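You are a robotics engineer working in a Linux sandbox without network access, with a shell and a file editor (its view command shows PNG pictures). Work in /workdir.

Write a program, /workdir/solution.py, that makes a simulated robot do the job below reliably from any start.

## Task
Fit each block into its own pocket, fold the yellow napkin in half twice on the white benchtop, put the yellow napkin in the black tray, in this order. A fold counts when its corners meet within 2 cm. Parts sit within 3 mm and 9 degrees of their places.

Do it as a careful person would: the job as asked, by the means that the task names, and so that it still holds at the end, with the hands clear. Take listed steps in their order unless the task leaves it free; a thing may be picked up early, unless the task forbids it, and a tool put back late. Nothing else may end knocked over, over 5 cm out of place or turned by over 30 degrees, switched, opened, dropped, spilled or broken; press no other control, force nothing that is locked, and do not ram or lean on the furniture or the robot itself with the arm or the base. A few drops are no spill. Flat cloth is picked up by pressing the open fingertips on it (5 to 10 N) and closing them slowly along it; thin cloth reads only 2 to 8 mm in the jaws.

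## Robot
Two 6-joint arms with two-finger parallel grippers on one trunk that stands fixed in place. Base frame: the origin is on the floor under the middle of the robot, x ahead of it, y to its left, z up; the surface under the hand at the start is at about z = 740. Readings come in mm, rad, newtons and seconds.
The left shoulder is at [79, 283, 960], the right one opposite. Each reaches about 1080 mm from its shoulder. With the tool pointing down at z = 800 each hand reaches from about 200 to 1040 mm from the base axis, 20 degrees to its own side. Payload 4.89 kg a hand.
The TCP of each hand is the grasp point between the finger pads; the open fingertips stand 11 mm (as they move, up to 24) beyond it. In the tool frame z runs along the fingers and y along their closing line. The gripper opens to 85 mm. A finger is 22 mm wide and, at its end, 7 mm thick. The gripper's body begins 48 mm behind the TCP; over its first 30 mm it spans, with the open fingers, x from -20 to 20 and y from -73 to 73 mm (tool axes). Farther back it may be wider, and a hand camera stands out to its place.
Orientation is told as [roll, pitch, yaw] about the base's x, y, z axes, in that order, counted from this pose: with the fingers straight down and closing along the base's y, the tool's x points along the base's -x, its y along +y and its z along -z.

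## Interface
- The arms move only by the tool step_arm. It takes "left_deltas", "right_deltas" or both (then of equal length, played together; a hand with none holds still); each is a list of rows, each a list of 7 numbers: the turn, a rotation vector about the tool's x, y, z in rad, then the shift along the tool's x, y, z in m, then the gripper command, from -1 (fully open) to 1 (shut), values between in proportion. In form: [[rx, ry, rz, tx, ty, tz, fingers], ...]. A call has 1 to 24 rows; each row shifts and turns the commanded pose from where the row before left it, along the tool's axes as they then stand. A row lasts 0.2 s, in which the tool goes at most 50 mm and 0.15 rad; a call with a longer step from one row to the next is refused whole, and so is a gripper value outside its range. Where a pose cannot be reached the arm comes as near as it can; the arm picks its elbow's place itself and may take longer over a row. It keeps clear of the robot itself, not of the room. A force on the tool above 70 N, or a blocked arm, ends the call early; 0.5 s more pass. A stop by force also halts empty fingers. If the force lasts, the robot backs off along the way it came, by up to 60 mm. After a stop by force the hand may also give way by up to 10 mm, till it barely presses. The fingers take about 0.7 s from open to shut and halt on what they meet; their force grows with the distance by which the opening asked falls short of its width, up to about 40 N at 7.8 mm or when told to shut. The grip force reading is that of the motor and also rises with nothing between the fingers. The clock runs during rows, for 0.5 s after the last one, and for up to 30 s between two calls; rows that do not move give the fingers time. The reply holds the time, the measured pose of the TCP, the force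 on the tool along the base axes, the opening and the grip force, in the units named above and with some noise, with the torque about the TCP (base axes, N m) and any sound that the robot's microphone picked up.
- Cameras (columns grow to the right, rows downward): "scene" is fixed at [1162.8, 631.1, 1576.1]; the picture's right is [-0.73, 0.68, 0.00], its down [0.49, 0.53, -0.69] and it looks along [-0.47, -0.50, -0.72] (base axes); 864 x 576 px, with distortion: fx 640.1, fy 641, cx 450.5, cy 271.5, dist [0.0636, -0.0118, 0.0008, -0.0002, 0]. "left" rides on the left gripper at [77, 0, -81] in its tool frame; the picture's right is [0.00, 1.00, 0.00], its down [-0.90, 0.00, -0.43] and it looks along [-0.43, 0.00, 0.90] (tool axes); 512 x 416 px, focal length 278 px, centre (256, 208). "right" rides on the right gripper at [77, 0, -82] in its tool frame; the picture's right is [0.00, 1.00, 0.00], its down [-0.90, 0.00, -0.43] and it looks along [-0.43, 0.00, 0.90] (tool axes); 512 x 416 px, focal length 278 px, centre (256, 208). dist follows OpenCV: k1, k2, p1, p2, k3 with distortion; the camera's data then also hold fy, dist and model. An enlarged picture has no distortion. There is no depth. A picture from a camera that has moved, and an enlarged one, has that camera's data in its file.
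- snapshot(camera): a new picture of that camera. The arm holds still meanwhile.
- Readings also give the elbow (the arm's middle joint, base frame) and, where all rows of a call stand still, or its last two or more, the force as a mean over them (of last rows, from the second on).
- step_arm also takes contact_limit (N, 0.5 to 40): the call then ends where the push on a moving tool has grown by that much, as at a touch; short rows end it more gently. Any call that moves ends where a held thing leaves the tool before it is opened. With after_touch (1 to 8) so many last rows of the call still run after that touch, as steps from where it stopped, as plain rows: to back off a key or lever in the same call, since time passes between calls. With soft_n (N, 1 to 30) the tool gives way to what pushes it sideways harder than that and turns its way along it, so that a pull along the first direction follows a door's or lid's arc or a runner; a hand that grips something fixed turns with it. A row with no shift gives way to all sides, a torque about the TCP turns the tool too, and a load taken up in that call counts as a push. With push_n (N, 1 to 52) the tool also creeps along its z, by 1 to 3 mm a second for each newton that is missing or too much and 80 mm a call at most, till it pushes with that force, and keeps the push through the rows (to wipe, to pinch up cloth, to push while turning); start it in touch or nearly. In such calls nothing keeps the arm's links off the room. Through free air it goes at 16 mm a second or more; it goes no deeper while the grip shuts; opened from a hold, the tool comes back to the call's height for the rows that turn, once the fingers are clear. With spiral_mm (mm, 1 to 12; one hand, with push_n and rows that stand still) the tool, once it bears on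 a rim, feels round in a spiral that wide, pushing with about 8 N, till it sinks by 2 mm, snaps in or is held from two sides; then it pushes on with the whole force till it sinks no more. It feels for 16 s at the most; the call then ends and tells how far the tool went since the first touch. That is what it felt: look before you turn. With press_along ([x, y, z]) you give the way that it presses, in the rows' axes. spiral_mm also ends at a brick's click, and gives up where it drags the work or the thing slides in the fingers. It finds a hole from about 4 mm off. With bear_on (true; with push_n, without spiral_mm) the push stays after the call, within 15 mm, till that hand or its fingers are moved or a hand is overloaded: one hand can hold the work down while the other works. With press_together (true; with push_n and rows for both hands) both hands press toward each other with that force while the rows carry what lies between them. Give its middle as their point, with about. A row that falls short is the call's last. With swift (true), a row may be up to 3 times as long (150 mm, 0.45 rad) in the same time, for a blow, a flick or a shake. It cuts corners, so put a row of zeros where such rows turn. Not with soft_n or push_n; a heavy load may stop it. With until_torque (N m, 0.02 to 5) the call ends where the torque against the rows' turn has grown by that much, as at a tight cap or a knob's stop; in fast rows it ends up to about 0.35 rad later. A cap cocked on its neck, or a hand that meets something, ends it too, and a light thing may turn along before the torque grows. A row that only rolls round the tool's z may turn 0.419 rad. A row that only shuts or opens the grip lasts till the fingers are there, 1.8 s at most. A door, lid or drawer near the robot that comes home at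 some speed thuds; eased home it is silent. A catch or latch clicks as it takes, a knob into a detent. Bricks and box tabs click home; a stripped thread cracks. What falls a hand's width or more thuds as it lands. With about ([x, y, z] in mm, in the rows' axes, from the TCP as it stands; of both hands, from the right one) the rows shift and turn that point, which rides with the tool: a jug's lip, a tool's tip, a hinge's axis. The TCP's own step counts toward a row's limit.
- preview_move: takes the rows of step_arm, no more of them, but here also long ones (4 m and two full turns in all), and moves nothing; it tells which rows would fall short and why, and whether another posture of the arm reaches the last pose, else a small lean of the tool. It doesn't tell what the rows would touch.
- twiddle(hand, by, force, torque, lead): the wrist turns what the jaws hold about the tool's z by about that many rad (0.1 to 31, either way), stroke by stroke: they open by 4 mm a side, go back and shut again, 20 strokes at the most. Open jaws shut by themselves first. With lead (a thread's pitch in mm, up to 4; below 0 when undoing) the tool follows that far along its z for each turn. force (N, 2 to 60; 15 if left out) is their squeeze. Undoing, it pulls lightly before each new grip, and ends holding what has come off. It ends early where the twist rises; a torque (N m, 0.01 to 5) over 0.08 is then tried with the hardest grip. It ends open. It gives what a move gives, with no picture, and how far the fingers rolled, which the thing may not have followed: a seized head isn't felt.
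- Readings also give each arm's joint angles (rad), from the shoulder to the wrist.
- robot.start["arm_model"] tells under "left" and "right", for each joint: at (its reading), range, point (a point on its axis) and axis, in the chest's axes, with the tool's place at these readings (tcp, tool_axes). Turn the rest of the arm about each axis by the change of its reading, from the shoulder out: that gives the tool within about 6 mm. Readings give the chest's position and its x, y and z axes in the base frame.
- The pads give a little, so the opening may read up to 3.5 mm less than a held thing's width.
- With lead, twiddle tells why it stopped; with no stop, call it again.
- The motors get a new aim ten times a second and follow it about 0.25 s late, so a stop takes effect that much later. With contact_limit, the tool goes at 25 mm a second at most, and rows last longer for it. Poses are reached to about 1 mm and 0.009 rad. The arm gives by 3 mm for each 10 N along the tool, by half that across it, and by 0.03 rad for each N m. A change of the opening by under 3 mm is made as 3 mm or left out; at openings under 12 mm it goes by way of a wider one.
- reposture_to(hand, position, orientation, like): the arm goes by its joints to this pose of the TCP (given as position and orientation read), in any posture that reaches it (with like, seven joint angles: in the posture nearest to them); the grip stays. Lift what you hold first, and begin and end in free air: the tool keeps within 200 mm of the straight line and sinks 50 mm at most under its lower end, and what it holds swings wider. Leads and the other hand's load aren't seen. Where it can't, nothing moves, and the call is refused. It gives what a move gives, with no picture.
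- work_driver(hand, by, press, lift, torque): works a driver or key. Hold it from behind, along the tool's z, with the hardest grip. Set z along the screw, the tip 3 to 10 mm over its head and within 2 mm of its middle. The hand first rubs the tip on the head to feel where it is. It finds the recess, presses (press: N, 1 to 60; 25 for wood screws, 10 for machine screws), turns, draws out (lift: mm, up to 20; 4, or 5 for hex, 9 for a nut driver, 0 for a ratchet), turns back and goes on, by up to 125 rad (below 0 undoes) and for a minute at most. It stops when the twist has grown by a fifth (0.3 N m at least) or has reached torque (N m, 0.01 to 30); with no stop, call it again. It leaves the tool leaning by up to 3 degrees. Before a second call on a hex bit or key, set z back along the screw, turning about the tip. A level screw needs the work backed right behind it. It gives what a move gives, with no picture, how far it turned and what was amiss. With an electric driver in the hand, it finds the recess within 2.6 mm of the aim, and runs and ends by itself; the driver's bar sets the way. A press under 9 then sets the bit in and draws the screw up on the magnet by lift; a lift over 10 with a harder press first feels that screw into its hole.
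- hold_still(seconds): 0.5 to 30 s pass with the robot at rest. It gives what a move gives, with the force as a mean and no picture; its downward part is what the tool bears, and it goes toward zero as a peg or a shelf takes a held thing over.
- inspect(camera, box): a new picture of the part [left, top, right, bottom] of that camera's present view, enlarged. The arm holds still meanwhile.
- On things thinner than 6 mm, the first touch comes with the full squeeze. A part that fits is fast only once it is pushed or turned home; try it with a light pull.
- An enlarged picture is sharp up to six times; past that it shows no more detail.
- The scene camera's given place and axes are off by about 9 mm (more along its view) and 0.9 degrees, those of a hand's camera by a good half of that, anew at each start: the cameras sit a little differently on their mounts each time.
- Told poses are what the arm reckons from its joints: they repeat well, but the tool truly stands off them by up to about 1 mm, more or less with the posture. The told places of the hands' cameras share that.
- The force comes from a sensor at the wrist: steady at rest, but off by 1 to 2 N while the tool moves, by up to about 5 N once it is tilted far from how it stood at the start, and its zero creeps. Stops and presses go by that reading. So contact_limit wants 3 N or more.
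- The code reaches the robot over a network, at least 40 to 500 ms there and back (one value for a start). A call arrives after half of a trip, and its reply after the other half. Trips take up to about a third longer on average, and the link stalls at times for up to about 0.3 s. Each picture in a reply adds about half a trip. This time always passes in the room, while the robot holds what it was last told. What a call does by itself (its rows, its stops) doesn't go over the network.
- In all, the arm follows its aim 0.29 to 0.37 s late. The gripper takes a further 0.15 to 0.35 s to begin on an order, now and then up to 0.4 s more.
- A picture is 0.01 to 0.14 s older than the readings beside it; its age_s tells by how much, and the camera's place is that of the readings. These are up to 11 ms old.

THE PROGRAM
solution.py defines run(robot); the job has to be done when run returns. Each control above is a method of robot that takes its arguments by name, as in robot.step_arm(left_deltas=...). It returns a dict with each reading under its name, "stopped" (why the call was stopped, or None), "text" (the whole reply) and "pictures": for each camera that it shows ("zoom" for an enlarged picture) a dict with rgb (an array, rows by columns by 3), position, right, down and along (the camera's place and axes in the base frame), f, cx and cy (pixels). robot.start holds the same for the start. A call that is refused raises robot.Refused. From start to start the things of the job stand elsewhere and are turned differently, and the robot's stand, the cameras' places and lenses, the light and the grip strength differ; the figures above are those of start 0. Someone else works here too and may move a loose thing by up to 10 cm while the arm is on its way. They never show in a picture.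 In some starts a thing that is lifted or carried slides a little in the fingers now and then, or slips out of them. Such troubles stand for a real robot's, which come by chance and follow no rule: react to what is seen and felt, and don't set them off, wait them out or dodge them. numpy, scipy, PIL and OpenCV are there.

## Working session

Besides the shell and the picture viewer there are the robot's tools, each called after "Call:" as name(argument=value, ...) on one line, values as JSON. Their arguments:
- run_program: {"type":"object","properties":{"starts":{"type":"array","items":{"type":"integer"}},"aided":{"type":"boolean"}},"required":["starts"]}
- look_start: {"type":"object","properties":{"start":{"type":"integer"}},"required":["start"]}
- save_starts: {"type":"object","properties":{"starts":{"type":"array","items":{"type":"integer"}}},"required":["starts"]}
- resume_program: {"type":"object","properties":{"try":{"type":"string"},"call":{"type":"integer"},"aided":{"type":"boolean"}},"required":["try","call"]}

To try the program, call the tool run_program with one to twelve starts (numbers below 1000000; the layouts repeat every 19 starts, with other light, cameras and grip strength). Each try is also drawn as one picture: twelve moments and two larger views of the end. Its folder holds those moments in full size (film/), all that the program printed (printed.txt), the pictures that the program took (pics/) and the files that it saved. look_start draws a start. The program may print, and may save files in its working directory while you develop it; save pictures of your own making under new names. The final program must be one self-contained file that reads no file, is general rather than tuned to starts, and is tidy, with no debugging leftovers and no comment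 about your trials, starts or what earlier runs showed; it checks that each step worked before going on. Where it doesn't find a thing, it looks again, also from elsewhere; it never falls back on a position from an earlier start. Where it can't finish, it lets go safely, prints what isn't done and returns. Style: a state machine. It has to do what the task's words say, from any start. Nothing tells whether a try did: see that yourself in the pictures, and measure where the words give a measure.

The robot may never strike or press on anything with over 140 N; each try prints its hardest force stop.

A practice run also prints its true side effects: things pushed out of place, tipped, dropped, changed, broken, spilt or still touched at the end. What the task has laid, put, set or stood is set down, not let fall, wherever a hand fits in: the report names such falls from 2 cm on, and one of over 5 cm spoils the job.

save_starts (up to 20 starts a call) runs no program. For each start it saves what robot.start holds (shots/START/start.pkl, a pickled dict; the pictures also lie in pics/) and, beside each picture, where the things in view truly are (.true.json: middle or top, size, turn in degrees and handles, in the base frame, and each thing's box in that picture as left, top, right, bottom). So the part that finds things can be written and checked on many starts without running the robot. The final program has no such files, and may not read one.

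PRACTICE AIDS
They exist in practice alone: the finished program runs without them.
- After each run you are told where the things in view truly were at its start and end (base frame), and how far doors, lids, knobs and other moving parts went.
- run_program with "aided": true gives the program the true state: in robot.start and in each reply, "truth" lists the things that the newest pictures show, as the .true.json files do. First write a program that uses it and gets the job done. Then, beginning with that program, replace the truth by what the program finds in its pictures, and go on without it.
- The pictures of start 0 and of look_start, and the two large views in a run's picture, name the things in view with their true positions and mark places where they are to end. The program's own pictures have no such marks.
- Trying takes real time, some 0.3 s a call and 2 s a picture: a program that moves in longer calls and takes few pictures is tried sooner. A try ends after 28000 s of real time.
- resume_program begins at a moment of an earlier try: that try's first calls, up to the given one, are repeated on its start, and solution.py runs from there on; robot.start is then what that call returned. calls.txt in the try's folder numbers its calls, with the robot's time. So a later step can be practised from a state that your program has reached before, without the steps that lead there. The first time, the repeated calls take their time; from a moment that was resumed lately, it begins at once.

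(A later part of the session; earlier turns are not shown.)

```bash
cd /workdir; cat src/p8_napkin.py src/p9_job.py
```

```text
# ---------------------------------------------------------------- handling the napkin

PINCH_OPENING = 38.0
PINCH_INSET = 18.0
PINCH_FORCE = 7.0
FINGER_HALF = 11.0
ACROSS = -np.pi / 2
OPT = dict(wipe=35, release=4, swings=(0, 0.4, -0.4, 0.8, -0.8), runup=105, opening=38.0)

Spot = namedtuple("Spot", "index place cornered worth")
Hold = namedtuple("Hold", "yaw pitch")
Station = namedtuple("Station", "middle line span height tilt", defaults=(0.0,))


def tips_at(place, height, yaw, pitch, opening=0.0):
    """The pose with the fingertips' lower edge at a height over a place on the bench."""
    tip = at_height(place, BENCH_Z + height + FINGER_HALF * abs(np.sin(pitch)))
    return tool_pose(tip, yaw, pitch).backed(tip_reach(opening))


def tip_of(arm):
    return arm.pose.backed(-tip_reach(arm.opening)).p


def pinch_spots(cloth):
    """Places just inside the outline that are worth a pinch: the ends of hems and other points that stick out."""
    outline, count = cloth.outline, len(cloth.outline)
    inner = cloth.plan.places[cloth.depth >= PINCH_INSET]
    marks = [(int(length(outline - hem.points[end]).argmin()), cornered, 1.0)
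             for hem in cloth.hems for end, cornered in zip((0, -1), hem.cornered)]
    bend = cloth.bends(10)
    peaks = np.flatnonzero((bend > 0.55) & (bend == ndimage.maximum_filter1d(bend, 15, mode="wrap")))
    marks += [(int(k), False, 0.5) for k in peaks]
    marks += [(k, False, -0.5) for k in range(0, count, 6)]
    spots = []
    for index, cornered, worth in sorted(marks, key=lambda mark: (-mark[1], -mark[2])):
        if all(min((index - s.index) % count, (s.index - index) % count) > 8 for s in spots):
            spots.append(Spot(index, inner[length(inner - outline[index]).argmin()], cornered, worth))
    return spots


def spreading_pairs(cloth, random, doubt):
    """Pairs of places to take the napkin by, the most promising first: far apart along one hem."""
    count = len(cloth.outline)
    on_hem = np.zeros(count, bool)
    for hem in cloth.hems:
        on_hem[length(cloth.outline[:, None] - hem.points).argmin(0)] = True
    spots, pairs = pinch_spots(cloth), []
    luck = {spot.index: doubt * random.standard_normal() for spot in spots}
    for a in spots:
        for b in spots:
            arc = np.arange(a.index, a.index + (b.index - a.index) % count) % count
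            chord = length(cloth.outline[a.index] - cloth.outline[b.index])
            if length(a.place - b.place) > 95 and len(arc) * OUTLINE_STEP < 1.35 * NAPKIN_SIDE:
                straight = chord / (len(arc) * OUTLINE_STEP)
                merit = min(chord, NAPKIN_SIDE) * (0.3 + 0.7 * on_hem[arc].mean()) * straight ** 1.5
                merit += 25 * (a.worth + b.worth) + 35 * (a.cornered + b.cornered) - 3 * max(0, chord - NAPKIN_SIDE - 15)
                pairs.append((merit + luck[a.index] + luck[b.index], a.place, b.place))
    return [pair[1:] for pair in sorted(pairs, key=lambda pair: -pair[0])]


class NapkinHands:
    """Both hands at work on the napkin. A station tells where they are: the middle between their
    fingertips, the heading of the line from the left one to the right one, their distance and height."""

    def __init__(self, rig, scene):
        self.rig, self.scene = rig, scene
        self.holds = {}

    def lane(self):
        """The middle of the clearest square of bench within easy reach, for the napkin to lie on."""
        places = Plan((self.scene.front + 25 + NAPKIN_SIDE / 2, -400), (self.scene.front + 360, 300), 5.0).places
        beyond = np.abs(places[:, :, None] - self.scene.obstacles()[::3, :2]) - NAPKIN_SIDE / 2
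        room = beyond.max(3).min(2)
        merit = np.minimum(room, 35) - 0.15 * np.abs(places[..., 0] - 600) - 0.04 * np.abs(places[..., 1])
        return places.reshape(-1, 2)[merit.argmax()]

    def poses(self, station, holds=None):
        poses = {}
        along = towards(station.line)
        for arm, hold in (holds or self.holds).items():
            pose = tips_at(station.middle - arm.side * along * station.span / 2, station.height, station.line + hold.yaw, hold.pitch)
            tip = pose.backed(-tip_reach(0)).p
            pose = Frame(tip, spin(station.tilt * at_height(along, 0))) @ pose.shifted(-tip)
            poses[arm] = arm.leaning_out(pose, tip)
        return poses

    def hold_options(self, arm, place, line, stations, swings):
        """The holds that a hand can take at a place and keep through some stations, with their costs and poses."""
        obstacles = self.scene.obstacles()
        options = []
        for swing in swings:
            for flip in (0, np.pi):
                for pitch in (0, -0.2, 0.2, -0.38, 0.38, -0.52, 0.55):
                    hold = Hold((arm is self.rig.right) * np.pi + flip + swing, pitch)
                    pose = tips_at(place, 0, line + hold.yaw, pitch, PINCH_OPENING)
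                    if not arm.reaches(pose, pose.raised(70)) or hand_room(pose.raised(5), PINCH_OPENING, obstacles, True) < 4:
                        continue
                    later = [self.poses(station, {arm: hold})[arm] for station in stations]
                    wound = [arm.angles(p)[0] - arm.angles(pose)[0] - wrap(s.line - line) for p, s in zip(later, stations)]
                    if arm.reaches(*later) and np.abs(wound).max() < 1.5:
                        options.append((abs(pitch) + 0.6 * abs(swing - swings[0]) + 0.1 * flip, hold, [pose] + later))
        return options

    def plan_pinch(self, places, stations, swings):
        """The cost of the easiest holds at a place for each hand, and those holds; None if there are none."""
        left, right = self.rig.arms
        line = heading(places[right] - places[left])
        options = [self.hold_options(arm, places[arm], line, stations, swings) for arm in (left, right)]
        pairs = sorted(((a[0] + b[0] + 0.1 * (a[1].pitch != b[1].pitch), a, b) for a in options[0] for b in options[1]),
                       key=lambda pair: pair[0])
        for cost, a, b in pairs[:400]:
            if all(self.rig.arm_gap({left: p, right: q}) > 12 for p, q in zip(a[2], b[2])):
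                return cost, {left: a[1], right: b[1]}
        return None

    def pinch(self, places, holds, line):
        """Press the open fingertips on the cloth and close them slowly along it."""
        rig, opening = self.rig, OPT['opening']
        poses = {arm: tips_at(places[arm], 0, line + hold.yaw, hold.pitch, opening) for arm, hold in holds.items()}
        for arm in holds:
            arm.order = opening
        if len(holds) == 2:
            rig.travel_both({arm: pose.raised(70) for arm, pose in poses.items()})
        else:
            rig.travel(*next((arm, pose.raised(70)) for arm, pose in poses.items()))
        rig.go({arm: [pose.raised(40)] for arm, pose in poses.items()}, step=20)
        self.holds = dict(holds)
        for pitch in {hold.pitch for hold in holds.values()}:
            arms = [arm for arm in holds if holds[arm].pitch == pitch]
            for _ in range(3):
                touched = rig.move({arm: [poses[arm].raised(-8)] for arm in arms}, step=5, contact_limit=4)
                height = max(arm.pose.p[2] - poses[arm].p[2] for arm in arms)
                if height < 12 or max(arm.force[2] for arm in arms) > 3:
                    break
            if not touched or height > 16:
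                raise Trouble(f"the fingertips came to rest {height:.0f} mm over the bench")
            rows = {arm: [] for arm in arms}
            for order in (opening, *np.arange(opening, 12.5, -6.25), 0):
                for arm in arms:
                    arm.order = order
                    rows[arm].append(arm.still())
            rig.play(rows, push_n=PINCH_FORCE, press_along=[float(v) for v in -poses[arms[0]].R[2]])
        self.check_held()
        rig.go({arm: [arm.pose.raised(20)] for arm in holds}, step=10)
        self.check_held()

    def check_held(self):
        for arm in self.holds:
            if not 0.5 < arm.opening < 12:
                raise Trouble(f"the {arm.name} jaws read {arm.opening:.1f} mm, which is not a pinch of cloth")

    def station(self):
        a, b = (tip_of(arm) for arm in self.rig.arms)
        return Station((a + b)[:2] / 2, heading(b - a), float(length((b - a)[:2])), (a[2] + b[2]) / 2 - BENCH_Z)

    def paths(self, stations):
        poses = [self.poses(station) for station in stations]
        return {arm: [pose[arm] for pose in poses] for arm in self.holds}

    def carry(self, stations, step=25):
        self.rig.go(self.paths(stations), step)
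        self.check_held()

    def draw_taut(self, station):
        """Move the hands apart till the cloth between them pulls; gives their distance."""
        def pull():
            return (self.rig.left.force - self.rig.right.force)[:2] @ towards(station.line) / 2

        slack = pull()
        for _ in range(3):
            stopped = self.rig.move(self.paths([station._replace(span=NAPKIN_SIDE + 20)]), 5, contact_limit=3.5)
            self.check_held()
            if not stopped or pull() - slack > 1.0:
                break
        return self.station().span

    def let_go(self, wipe=(0, 0)):
        """Open the fingers, stroke the pinched hem flat by a shift, and lift them."""
        arms, self.holds = list(self.holds), {}
        self.rig.set_fingers({arm: OPT['opening'] for arm in arms})
        away = at_height(wipe, 0)
        self.rig.go({arm: [arm.pose.shifted(away).raised(z) for z in (tip_reach(arm.opening) - tip_reach(0), 40, 110)] for arm in arms},
                    step=(7, 14, 40))

    def trail(self, start, end, drop):
        """Lower hanging cloth on to the bench while drawing it toward the robot, and let go."""
        self.carry([start._replace(height=drop + 10), start._replace(middle=start.middle - (OPT['runup'] + 5, 0), height=drop - 50),
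                    end._replace(middle=end.middle + (50, 0), height=40), end._replace(middle=end.middle + (20, 0), height=22)],
                   step=(20, 22, 22, 15))
        self.rig.move(self.paths([end]), 5, contact_limit=5)
        self.let_go((-OPT['wipe'], 0))

    def spread(self, pairs):
        """Take the napkin by two places, draw it taut between them, and lay it down by trailing it."""
        left, right = self.rig.arms
        lane = self.lane()
        start = Station(lane + (NAPKIN_SIDE / 2 + OPT['runup'], 0), ACROSS, 0, NAPKIN_SIDE + 25)
        end = Station(lane - (NAPKIN_SIDE / 2 - PINCH_INSET, 0), ACROSS, 0, OPT['release'])
        for a, b in pairs[:60]:
            span = max(length(a - b), 170)
            plans = [(plan, places) for places in ({left: a, right: b}, {left: b, right: a})
                     if abs(wrap(heading(places[right] - places[left]) - ACROSS)) < 2.0
                     and (plan := self.plan_pinch(places, [s._replace(span=span) for s in (start, end)], OPT['swings']))]
            if plans:
                break
        else:
            raise Trouble("no part of the napkin can be pinched")
        (_, holds), places = min(plans, key=lambda entry: entry[0][0])
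        self.pinch(places, holds, heading(places[right] - places[left]))
        here = self.station()
        here = here._replace(span=here.span - 10, height=200)
        turning = wrap(ACROSS - here.line)
        self.carry([here] + [Station(here.middle + (start.middle - here.middle) * t, here.line + turning * t, here.span,
                                     200 + (start.height - 200) * min(1, 2 * t)) for t in (0.25, 0.5, 0.75, 1)], step=30)
        span = min(self.draw_taut(start) - 10, NAPKIN_SIDE - 2 * PINCH_INSET + 10)
        drop = float(np.hypot(NAPKIN_SIDE - PINCH_INSET, 0.5 * max(0, NAPKIN_SIDE - 2 * PINCH_INSET - span)))
        self.trail(start._replace(span=span), end._replace(span=span), drop)

    def lay_from_one_hand(self, arm):
        """Let the napkin hang from one hand, and trail it on to the bench."""
        lane, other = self.lane(), self.rig.other(arm)
        other.order = PINCH_OPENING
        self.rig.set_fingers({other: PINCH_OPENING})
        self.rig.go({other: [other.pose.raised(40).shifted((0, other.side * 80, 0))]})
        self.rig.park(other)
        yaw, pitch, _ = tool_angles(arm.pose)
        self.holds = {arm: Hold(yaw - ACROSS, self.holds[arm].pitch)}
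        start = Station(lane + (NAPKIN_SIDE / 2 + 70, 0), ACROSS, 0, NAPKIN_SIDE + 60)
        self.carry([start._replace(middle=tip_of(arm)[:2], height=max(200, tip_of(arm)[2] - BENCH_Z)), start], step=30)
        self.trail(start, Station(lane - (NAPKIN_SIDE / 2 - PINCH_INSET, 0), ACROSS, 0, 8), start.height - 10)

    def put_down(self):
        """Set down whatever cloth the hands still hold, and lift them."""
        holding = [arm for arm in self.holds if 0.5 < arm.opening < 12]
        if holding and tip_of(holding[0])[2] > BENCH_Z + 60:
            self.lay_from_one_hand(holding[0])
        elif self.holds:
            self.rig.move({arm: [arm.pose.raised(BENCH_Z + 5 - tip_of(arm)[2])] for arm in holding or self.holds}, 5, contact_limit=4)
            self.let_go()
# ---------------------------------------------------------------- the job

class State(Enum):
    SURVEY = auto()
    FIND_BLOCKS = auto()
    CHOOSE_BLOCK = auto()
    TAKE_BLOCK = auto()
    FIT_BLOCK = auto()
    STAGE_BLOCK = auto()
    LOOK_AT_NAPKIN = auto()
    SPREAD = auto()
    FOLD_ONCE = auto()
    DONE = auto()
    GIVE_UP = auto()


VISITS_ALLOWED = {State.SURVEY: 3, State.FIND_BLOCKS: 14, State.CHOOSE_BLOCK: 45, State.TAKE_BLOCK: 45,
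                  State.FIT_BLOCK: 25, State.STAGE_BLOCK: 12, State.LOOK_AT_NAPKIN: 30, State.SPREAD: 6, State.FOLD_ONCE: 3}
BLOCK_STATES = (State.FIND_BLOCKS, State.CHOOSE_BLOCK, State.TAKE_BLOCK, State.FIT_BLOCK, State.STAGE_BLOCK)


class Job:
    """The state machine. Each state's method gives the next state, or raises Trouble."""

    def __init__(self, robot):
        self.rig = Rig(robot)
        self.scene = Scene(self.rig)
        self.block_hand = BlockHand(self.rig, self.scene)
        self.napkin_hands = NapkinHands(self.rig, self.scene)
        self.random = np.random.default_rng(0)
        self.napkin_hint = None
        self.visits = dict.fromkeys(State, 0)

    def run(self, state=State.SURVEY):
        while state not in (State.DONE, State.GIVE_UP):
            self.visits[state] += 1
            if self.visits[state] > VISITS_ALLOWED[state]:
                state = State.GIVE_UP
                continue
            try:
                state = getattr(self, state.name.lower())()
            except Trouble as trouble:
                print(f"{state.name}: {trouble}")
                state = self.recover(state)
        print(state.name, len(self.scene.seated))

    def recover(self, state):
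        self.free_hands()
        return State.FIND_BLOCKS if state in BLOCK_STATES else state if state is State.SURVEY else State.LOOK_AT_NAPKIN

    def free_hands(self):
        """Set down whatever is held, and lift the hands clear."""
        hand = self.block_hand
        try:
            if hand.hold is not None and hand.arm.opening > 8:
                hand.set_aside()
            hand.hold = None
            self.napkin_hands.put_down()
        except Trouble as trouble:
            print(f"letting go: {trouble}")

    def survey(self):
        scene = self.scene
        self.rig.park(self.rig.right)
        scene.find_board()
        scene.calibrate()
        scene.find_front()
        scene.find_napkin()
        if scene.tray is None:
            scene.find_tray()
        return State.FIND_BLOCKS

    def find_blocks(self):
        scene = self.scene
        self.rig.left.order = FULL_OPENING
        scene.loose = {}
        scene.check_pockets()
        if len(scene.seated) == len(SHAPES):
            return State.LOOK_AT_NAPKIN
        scene.find_blocks()
        return State.CHOOSE_BLOCK

    def choose_block(self):
        if not self.scene.loose:
            return State.FIND_BLOCKS
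        self.block_hand.plan()
        return State.TAKE_BLOCK

    def take_block(self):
        hand = self.block_hand
        if hand.take():
            return State.FIT_BLOCK if hand.for_pocket else State.STAGE_BLOCK
        self.scene.refind(hand.shape)
        return State.CHOOSE_BLOCK if hand.shape in self.scene.loose else State.FIND_BLOCKS

    def fit_block(self):
        hand = self.block_hand
        if not hand.fit():
            raise Trouble(f"the {hand.shape.name} block will not go into its pocket")
        return State.CHOOSE_BLOCK if hand.check_seated() else State.FIND_BLOCKS

    def stage_block(self):
        self.block_hand.set_down(self.block_hand.grip.goal)
        return State.CHOOSE_BLOCK

    def look_at_napkin(self):
        self.rig.left.order = FULL_OPENING
        self.rig.park(self.rig.right)
        cloth = self.scene.find_napkin(self.napkin_hint)
        self.napkin_hint = None
        corners = cloth.rectangle()
        sides = length(corners - np.roll(corners, 1, 0))
        flat = np.abs(sides - NAPKIN_SIDE).max() < 12 and cloth.misfit(corners) < 9
        return State.FOLD_ONCE if flat else State.SPREAD

    def spread(self):
        self.napkin_hint = self.napkin_hands.lane()
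        self.napkin_hands.spread(spreading_pairs(self.scene.napkin, self.random, 4 + 3 * self.visits[State.SPREAD]))
        return State.LOOK_AT_NAPKIN

    def fold_once(self):
        return State.DONE


def run(robot):
    Job(robot).run()
```

```bash
cd /workdir; cat src/p1_core.py
```

```text
"""Fit nine blocks into their pockets, fold the napkin twice and lay it in the tray.

Lengths are in mm, angles in rad, and places in the robot's base frame.
"""
from collections import namedtuple
from enum import Enum, auto

import cv2
import numpy as np
from scipy import ndimage
from scipy.optimize import least_squares
from scipy.spatial.transform import Rotation

# ---------------------------------------------------------------- geometry

UP = np.array([0.0, 0.0, 1.0])
FINGERS_DOWN = np.diag([-1.0, 1.0, -1.0])
BENCH_Z = 740.0


class Trouble(Exception):
    """A step did not work out; the text says what was seen or felt."""


def wrap(angle):
    return (angle + np.pi) % (2 * np.pi) - np.pi


def length(v):
    return np.linalg.norm(v, axis=-1)


def unit(v):
    v = np.asarray(v, float)
    return v / np.maximum(length(v), 1e-9)[..., None]


def heading(v):
    return float(np.arctan2(v[1], v[0]))


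def towards(angle):
    return np.array([np.cos(angle), np.sin(angle)])


def left_of(v):
    return np.stack([-v[..., 1], v[..., 0]], -1)


def at_height(xy, z):
    xy = np.asarray(xy, float)[..., :2]
    return np.concatenate([xy, np.full(xy.shape[:-1] + (1,), float(z))], -1)


def turn(yaw=0.0, pitch=0.0, roll=0.0):
    cy, sy, cp, sp, cr, sr = (f(a) for a in (yaw, pitch, roll) for f in (np.cos, np.sin))
    return np.array([[cy * cp, cy * sp * sr - sy * cr, cy * sp * cr + sy * sr],
                     [sy * cp, sy * sp * sr + cy * cr, sy * sp * cr - cy * sr],
                     [-sp, cp * sr, cp * cr]])


def spin(rotvec):
    return cv2.Rodrigues(np.asarray(rotvec, float))[0]


def rotvec_of(axes):
    return Rotation.from_matrix(axes).as_rotvec()


class Frame:
    """A rigid placement: origin p and axes R (as columns)."""

    def __init__(self, p, R=None):
        self.p = np.array(p, float)
        self.R = np.eye(3) if R is None else np.array(R, float)

    def __matmul__(self, other):
        return Frame(self.p + self.R @ other.p, self.R @ other.R)

    def inverse(self):
        return Frame(-self.R.T @ self.p, self.R.T)

    def carry(self, points):
        return np.asarray(points, float) @ self.R.T + self.p

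    def local(self, points):
        return (np.asarray(points, float) - self.p) @ self.R

    def shifted(self, by):
        return Frame(self.p + by, self.R)

    def raised(self, by):
        return self.shifted(by * UP)

    def backed(self, by):
        return self.shifted(-by * self.R[:, 2])

    @property
    def yaw(self):
        return heading(self.R[:, 0])

    @property
    def lean(self):
        return float(np.arccos(np.clip(abs(self.R[2, 2]), 0, 1)))


def tool_pose(p, yaw=0.0, pitch=0.0, roll=0.0):
    return Frame(p, turn(yaw, pitch, roll) @ FINGERS_DOWN)


def tool_angles(pose):
    m = pose.R @ FINGERS_DOWN
    return np.array([np.arctan2(m[1, 0], m[0, 0]), -np.arcsin(np.clip(m[2, 0], -1, 1)),
                     np.arctan2(m[2, 1], m[2, 2])])


def outside_by(polygon, points):
    """Signed distance of points from a convex, anticlockwise polygon (a lower bound outside)."""
    normals = -left_of(unit(np.roll(polygon, -1, 0) - polygon))
    return (points @ normals.T - (polygon * normals).sum(1)).max(-1)


def hull_of(points):
    return cv2.convexHull(np.float32(points))[:, 0].astype(float)


# ---------------------------------------------------------------- cameras

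class Picture:
    """An image with its camera; `fix` corrects the told camera place, in the camera's own axes."""

    def __init__(self, data, fix=None):
        self.rgb = np.asarray(data["rgb"])
        axes = np.column_stack([data["right"], data["down"], data["along"]])
        u, _, vt = np.linalg.svd(axes)
        self.told = Frame(data["position"], u @ vt)
        self.camera = self.told if fix is None else self.told @ fix
        self.f = np.array([data["f"], data.get("fy", data["f"])], float)
        self.centre = np.array([data["cx"], data["cy"]], float) - 0.5
        self.size = np.array(self.rgb.shape[1::-1])
        if np.any(data.get("dist", 0)):
            matrix = np.array([[self.f[0], 0, self.centre[0]], [0, self.f[1], self.centre[1]], [0, 0, 1]])
            self.rgb = cv2.undistort(self.rgb, matrix, np.asarray(data["dist"], float))
        self.hand = np.zeros(self.rgb.shape[:2], bool)
        self.tool = None

    def pixels(self, points, camera=None):
        q = (camera or self.camera).local(points)
        return self.centre + self.f * q[..., :2] / np.maximum(q[..., 2:], 1.0)

    def rays(self, pixels):
        q = (np.asarray(pixels, float) - self.centre) / self.f
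        return unit(at_height(q, 1.0) @ self.camera.R.T)

    def on_level(self, pixels, z):
        d = self.rays(pixels)
        return self.camera.p + d * (z - self.camera.p[2]) / np.minimum(d[..., 2:], -1e-3)

    def scale_at(self, point):
        """Pixels to the mm at a point."""
        return self.f[0] / max(self.camera.local(point)[2], 1.0)

    def shows(self, pixels, margin=2):
        inside = ((pixels >= margin) & (pixels <= self.size - 1 - margin)).all(-1)
        ij = np.clip(np.round(pixels), 0, self.size - 1).astype(int)
        return inside & ~self.hand[ij[..., 1], ij[..., 0]]

    def outline_mask(self, points):
        mask = np.zeros(self.rgb.shape[:2], np.uint8)
        hull = hull_of(np.clip(self.pixels(points), -4000, 4000))
        cv2.fillConvexPoly(mask, np.int32(np.round(hull * 8)), 1, shift=3)
        return mask > 0


def sample(image, pixels):
    """Bilinear samples of an image at an array of (column, row) places."""
    pixels = np.float32(pixels)
    flat = pixels.reshape(-1, 2)
    grid = np.resize(flat, (len(flat) // 1000 + 1, 1000, 2))
    values = cv2.remap(image, grid, None, cv2.INTER_LINEAR, borderMode=cv2.BORDER_REPLICATE)
    return values.reshape((-1,) + image.shape[2:])[:len(flat)].reshape(pixels.shape[:-1] + image.shape[2:])


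# ---------------------------------------------------------------- the robot

FULL_OPENING = 85.0
ROW_TURN = 0.14
ROW_SHIFT = 46.0
TRAVEL_Z = BENCH_Z + 125
HAND_BALLS = np.array([(0, y, z, r) for y, z, r in ((22, 8, 16), (34, -25, 22), (36, -62, 32)) for y in (-y, y)]
                      + [(0, 0, -100, 45), (0, 0, -150, 45), (0, 0, -195, 45), (80, 0, -88, 36), (-48, 0, -110, 34)])

Posture = namedtuple("Posture", "azimuth stretch twist across wrist")


def tip_reach(opening):
    """How far the fingertips stand beyond the TCP."""
    return 24.0 - 13.0 * (opening / FULL_OPENING) ** 2


def box_corners(x, y, z):
    return np.array([(a, b, c) for a in x for b in y for c in z], float)


def hand_boxes(opening):
    """Finger pads, finger links, body and camera as (x, y, z) ranges in the tool frame."""
    tip, pad = tip_reach(opening), opening / 2
    boxes = [((-38, 38), (-45, 45), (-150, -60)), ((-20, 20), (-66, 66), (-80, -42)),
             ((55, 105), (-24, 24), (-110, -62)), ((-70, -35), (-30, 30), (-140, -80))]
    for s in (-1, 1):
        boxes.append(((-11, 11), (s * pad, s * (pad + 8)), (tip - 38, tip)))
        boxes.append(((-14, 14), (s * pad, s * (pad + 28)), (-45, tip - 36)))
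    return boxes


class Arm:
    """One arm: its reach, its readings and its camera's mount."""

    def __init__(self, name, start):
        model = start["arm_model"][name]
        points = np.array(model["point"], float)
        axes = np.array(model["axis"], float)
        tcp = np.array(model["tcp"], float)
        across = unit(axes[1])

        def in_plane(v):
            return float(length(v - (v @ across) * across))

        self.name = name
        self.side = 1 if name == "left" else -1
        self.base = np.array(start["chest position"], float) + at_height(points[0], points[1][2])
        self.upper, self.fore = in_plane(points[3] - points[1]), in_plane(points[4] - points[3])
        self.span = self.upper + self.fore
        self.offset = abs(float((tcp - points[0]) @ across))
        self.wrist = abs(float((points[6] - points[5]) @ axes[5]))
        self.hand_length = abs(float((tcp - points[5]) @ axes[6]))
        self.twist_limit = float(model["range"][6][1])
        self.read(start)
        self.order = self.opening
        self.mount = self.pose.inverse() @ Picture(start["pictures"][name]).told
        self.fix = Frame([0, 0, 0])

    def read(self, reply):
        roll, pitch, yaw = reply[self.name + "_orientation"]
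        self.pose = tool_pose(reply[self.name + "_position"], yaw, pitch, roll)
        self.opening = float(reply[self.name + "_gripper_width"])
        self.force = np.array(reply.get(self.name + "_mean force", reply[self.name + "_force"]), float)

    def posture(self, pose):
        """The arm plane's azimuth, the stretch from shoulder to wrist, the last joint's angle, the
        fingers' part across the arm plane and the place of the middle wrist joint."""
        z = pose.R[:, 2]
        w = pose.p - self.hand_length * z - self.base
        azimuth = heading(w) + self.side * np.arcsin(min(1.0, self.offset / max(np.hypot(w[0], w[1]), 1.0)))
        c, s = np.cos(azimuth), np.sin(azimuth)
        u = unit([-z[2] * c, -z[2] * s, z[0] * c + z[1] * s])
        w = w - self.wrist * u
        twist = -wrap(np.pi - np.arctan2(u @ pose.R[:, 1], u @ pose.R[:, 0]))
        return Posture(azimuth, np.hypot(w[0] * c + w[1] * s, w[2]), twist, z[1] * c - z[0] * s, self.base + w)

    def slack(self, pose):
        """How much farther the arm could stretch; below zero where the pose is out of reach."""
        posture = self.posture(pose)
        if abs(posture.twist) > self.twist_limit - 0.04 or abs(posture.across) > 0.9 or posture.stretch < 150:
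            return -1000.0
        return self.span - posture.stretch

    def bulk(self, pose):
        """Balls (x, y, z, radius) that enclose the hand, the wrist and the forearm."""
        posture = self.posture(pose)
        out = at_height(towards(posture.azimuth), 0)
        root = posture.wrist + self.side * self.offset * np.cross(UP, out)
        rise = np.arctan2((root - self.base)[2], (root - self.base) @ out)
        rise += np.arccos(np.clip((self.upper ** 2 + posture.stretch ** 2 - self.fore ** 2)
                                  / (2 * self.upper * posture.stretch), -1, 1))
        elbow = self.base + self.upper * (np.cos(rise) * out + np.sin(rise) * UP)
        joints = [pose.backed(self.hand_length).p, posture.wrist, root, elbow]
        links = np.vstack([np.linspace(a, b, n) for a, b, n in zip(joints, joints[1:], (3, 4, 9))])
        return np.vstack([np.c_[pose.carry(HAND_BALLS[:, :3]), HAND_BALLS[:, 3]], np.c_[links, np.full(16, 56)]])

    def ground_room(self, pose):
        """How far the wrist and the forearm keep above the things on the bench."""
        links = self.bulk(pose)[len(HAND_BALLS):]
        return float((links[:, 2] - links[:, 3]).min() - BENCH_Z - 50)

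    def leaning_out(self, pose, pivot):
        """The pose, leant about a point toward the shoulder as little as it takes to reach it."""
        axis = np.cross(at_height(towards(self.posture(pose).azimuth), 0), UP)
        for lean in np.arange(0, 1.3, 0.05):
            leant = Frame(pivot, spin(lean * axis)) @ pose.shifted(-pivot)
            if self.posture(leant).stretch < self.span - 15:
                break
        return leant

    def facing(self, target, distance, yaw=None):
        """A pose from which the camera has a good view of a target."""
        yaw = self.posture(tool_pose(target)).azimuth if yaw is None else yaw
        return self.leaning_out(tool_pose(target, yaw).backed(distance), np.asarray(target, float))

    def reaches(self, *poses, margin=6.0):
        return all(self.slack(pose) >= margin for pose in poses)

    def angles(self, pose):
        """Yaw, pitch and roll, with the yaw counted so that the wrist never winds past its stop."""
        posture, angles = self.posture(pose), tool_angles(pose)
        angles[0] = posture.azimuth + posture.twist + wrap(angles[0] - posture.azimuth - posture.twist)
        return angles

    def drawn_in(self, pose):
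        """The pose, drawn toward the shoulder as far as it takes to reach it."""
        inward = at_height(unit((self.base - pose.p)[:2]), 0)
        for _ in range(60):
            excess = self.posture(pose).stretch - self.span + 5
            if excess <= 0:
                break
            pose = pose.shifted(inward * max(excess, 1.0))
        return pose

    def between(self, a, b, fractions):
        first, last = self.angles(a), self.angles(b)
        return [self.drawn_in(tool_pose(a.p + (b.p - a.p) * t, *(first + (last - first) * t)))
                for t in fractions]

    def rows_needed(self, a, b, step):
        return max(length(b.p - a.p) / step, length(self.angles(b) - self.angles(a)) / ROW_TURN)

    def row(self, a, b):
        step = a.inverse() @ b
        fingers = np.clip(1 - 2 * self.order / FULL_OPENING, -1, 1)
        return [float(v) for v in (*rotvec_of(step.R), *(step.p / 1000), fingers)]

    def still(self):
        return self.row(self.pose, self.pose)

    def hand_mask(self, picture):
        """Where this hand's own fingers show in its camera's picture."""
        mask = np.zeros(picture.rgb.shape[:2], bool)
        for x, y, z in hand_boxes(self.opening)[4:]:
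            grown = [(min(r) - 1.5, max(r) + 1.5) for r in (x, y, z)]
            mask |= picture.outline_mask(picture.tool.carry(box_corners(*grown)))
        for x, y, z in [((-20, 20), (-75, 75), (-70, -36))]:
            mask |= picture.outline_mask(picture.tool.carry(box_corners(x, y, z)))
        return mask


class Rig:
    """The robot's controls, in terms of poses and pictures."""

    def __init__(self, robot):
        self.robot = robot
        self.left, self.right = self.arms = [Arm(name, robot.start) for name in ("left", "right")]
        self.lens = {name: Picture(data) for name, data in robot.start["pictures"].items()}
        self.reply = robot.start

    def other(self, arm):
        return self.right if arm is self.left else self.left

    def arm_gap(self, poses):
        """The room between the two arms, with one or both at the given poses."""
        a, b = (arm.bulk(poses.get(arm, arm.pose)) for arm in self.arms)
        return float((length(a[:, None, :3] - b[:, :3]) - a[:, None, 3] - b[:, 3]).min())

    def call(self, control, **arguments):
        try:
            reply = getattr(self.robot, control)(**arguments)
        except self.robot.Refused as refusal:
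            raise Trouble(f"{control} was refused: {refusal}") from None
        if "left_position" in reply:
            self.reply = reply
            for arm in self.arms:
                arm.read(reply)
        return reply

    def play(self, rows, **options):
        """Play rows for one or both hands; gives the reason of a stop, or None."""
        for first in range(0, len(next(iter(rows.values()))), 24):
            part = {arm.name + "_deltas": own[first:first + 24] for arm, own in rows.items()}
            reply = self.call("step_arm", **part, **options)
            if reply["stopped"]:
                return reply["stopped"]
        return None

    def plan_rows(self, paths, step):
        """Rows through each hand's way points; the hands pass their way points together."""
        here = {arm: arm.pose for arm in paths}
        rows = {arm: [] for arm in paths}
        steps = np.broadcast_to(step, len(next(iter(paths.values()))))
        for goals, step in zip(zip(*paths.values()), steps):
            legs = dict(zip(paths, goals))
            count = max(1, int(np.ceil(max(a.rows_needed(here[a], g, step) for a, g in legs.items()))))
            for _ in range(30):
                fractions = np.arange(1, count + 1) / count
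                poses = {a: [here[a]] + a.between(here[a], g, fractions) for a, g in legs.items()}
                new = {a: [a.row(p, q) for p, q in zip(own, own[1:])] for a, own in poses.items()}
                every = np.vstack(list(new.values()))
                if length(every[:, :3]).max() < 0.149 and length(every[:, 3:6]).max() < 0.0495:
                    break
                count += 1 + count // 5
            for arm in paths:
                rows[arm] += new[arm]
                here[arm] = poses[arm][-1]
        return rows

    def move(self, paths, step=ROW_SHIFT, rest=0, **options):
        """Move through way points at `step` mm a row; gives the reason of a stop, or None."""
        rows = self.plan_rows(paths, step)
        return self.play({arm: own + [arm.still()] * rest for arm, own in rows.items()}, **options)

    def go(self, paths, step=ROW_SHIFT, rest=0):
        """A move through free air that has to arrive."""
        stop = self.move(paths, step, rest)
        for arm, path in paths.items():
            miss = length(arm.pose.p - arm.drawn_in(path[-1]).p)
            if stop or miss > 20:
                raise Trouble(f"the {arm.name} hand ended {miss:.0f} mm short ({stop or 'out of reach'})")

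    def crossing(self, arm, goal, height):
        """Way points that rise to a safe height, cross over and come down on the goal."""
        return [arm.pose.raised(max(0.0, height - arm.pose.p[2])),
                goal.raised(max(0.0, height - goal.p[2])), goal]

    def park(self, arm):
        self.travel(arm, tool_pose((380, arm.side * 540, 1050)))

    def clear_way(self, paths):
        """Whether the arms keep apart along these way points."""
        here = {arm: arm.pose for arm in paths}
        for goals in zip(*paths.values()):
            legs = {arm: arm.between(here[arm], goal, (0.25, 0.5, 0.75, 1)) for arm, goal in zip(paths, goals)}
            if any(self.arm_gap(dict(zip(legs, poses))) < 5 for poses in zip(*legs.values())):
                return False
            here = dict(zip(paths, goals))
        return True

    def travel(self, arm, goal, height=TRAVEL_Z):
        """Take one hand to a pose over everything on the bench; the other one makes way if it has to."""
        path = self.crossing(arm, goal, height)
        if not self.clear_way({arm: path}):
            other = self.other(arm)
            aside = other.pose.shifted((0, other.side * 150, 0))
            self.go({other: self.crossing(other, aside, height)[:2] + [tool_pose((380, other.side * 540, 1050))]})
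        self.go({arm: path}, rest=1)

    def travel_both(self, goals, height=TRAVEL_Z):
        paths = {arm: self.crossing(arm, goal, height) for arm, goal in goals.items()}
        if not self.clear_way(paths):
            paths = {arm: self.crossing(arm, goal.shifted((0, arm.side * 120, 0)), height)[:2] + paths[arm][1:]
                     for arm, goal in goals.items()}
        self.go(paths)

    def set_fingers(self, openings, rest=1):
        for arm, opening in openings.items():
            arm.order = opening
        self.play({arm: [arm.still()] * (1 + rest) for arm in openings})

    def view(self, arm, points=None):
        """A picture from a hand's camera, enlarged on some points if they are given."""
        if points is None:
            data = self.call("snapshot", camera=arm.name)["pictures"][arm.name]
        else:
            box = self.box_round(self.lens[arm.name], arm.pose @ arm.mount @ arm.fix, points)
            data = self.call("inspect", camera=arm.name, box=box)["pictures"]["zoom"]
        picture = Picture(data, arm.fix)
        picture.tool = picture.told @ arm.mount.inverse()
        picture.hand = arm.hand_mask(picture)
        return picture

    def overview(self, points=None):
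        """A picture from the fixed camera, enlarged on some points if they are given."""
        if points is None:
            return Picture(self.call("snapshot", camera="scene")["pictures"]["scene"])
        box = self.box_round(self.lens["scene"], self.lens["scene"].camera, points)
        return Picture(self.call("inspect", camera="scene", box=box)["pictures"]["zoom"])

    @staticmethod
    def box_round(lens, camera, points):
        pixels = np.clip(lens.pixels(points, camera), 0, lens.size)
        low, high = pixels.min(0), pixels.max(0)
        half = lens.size * np.clip(((high - low) / lens.size).max(), 1 / 6, 1) / 2
        middle = np.clip((low + high) / 2, half, lens.size - half)
        return [int(round(v)) for v in (*(middle - half), *(middle + half))]
```

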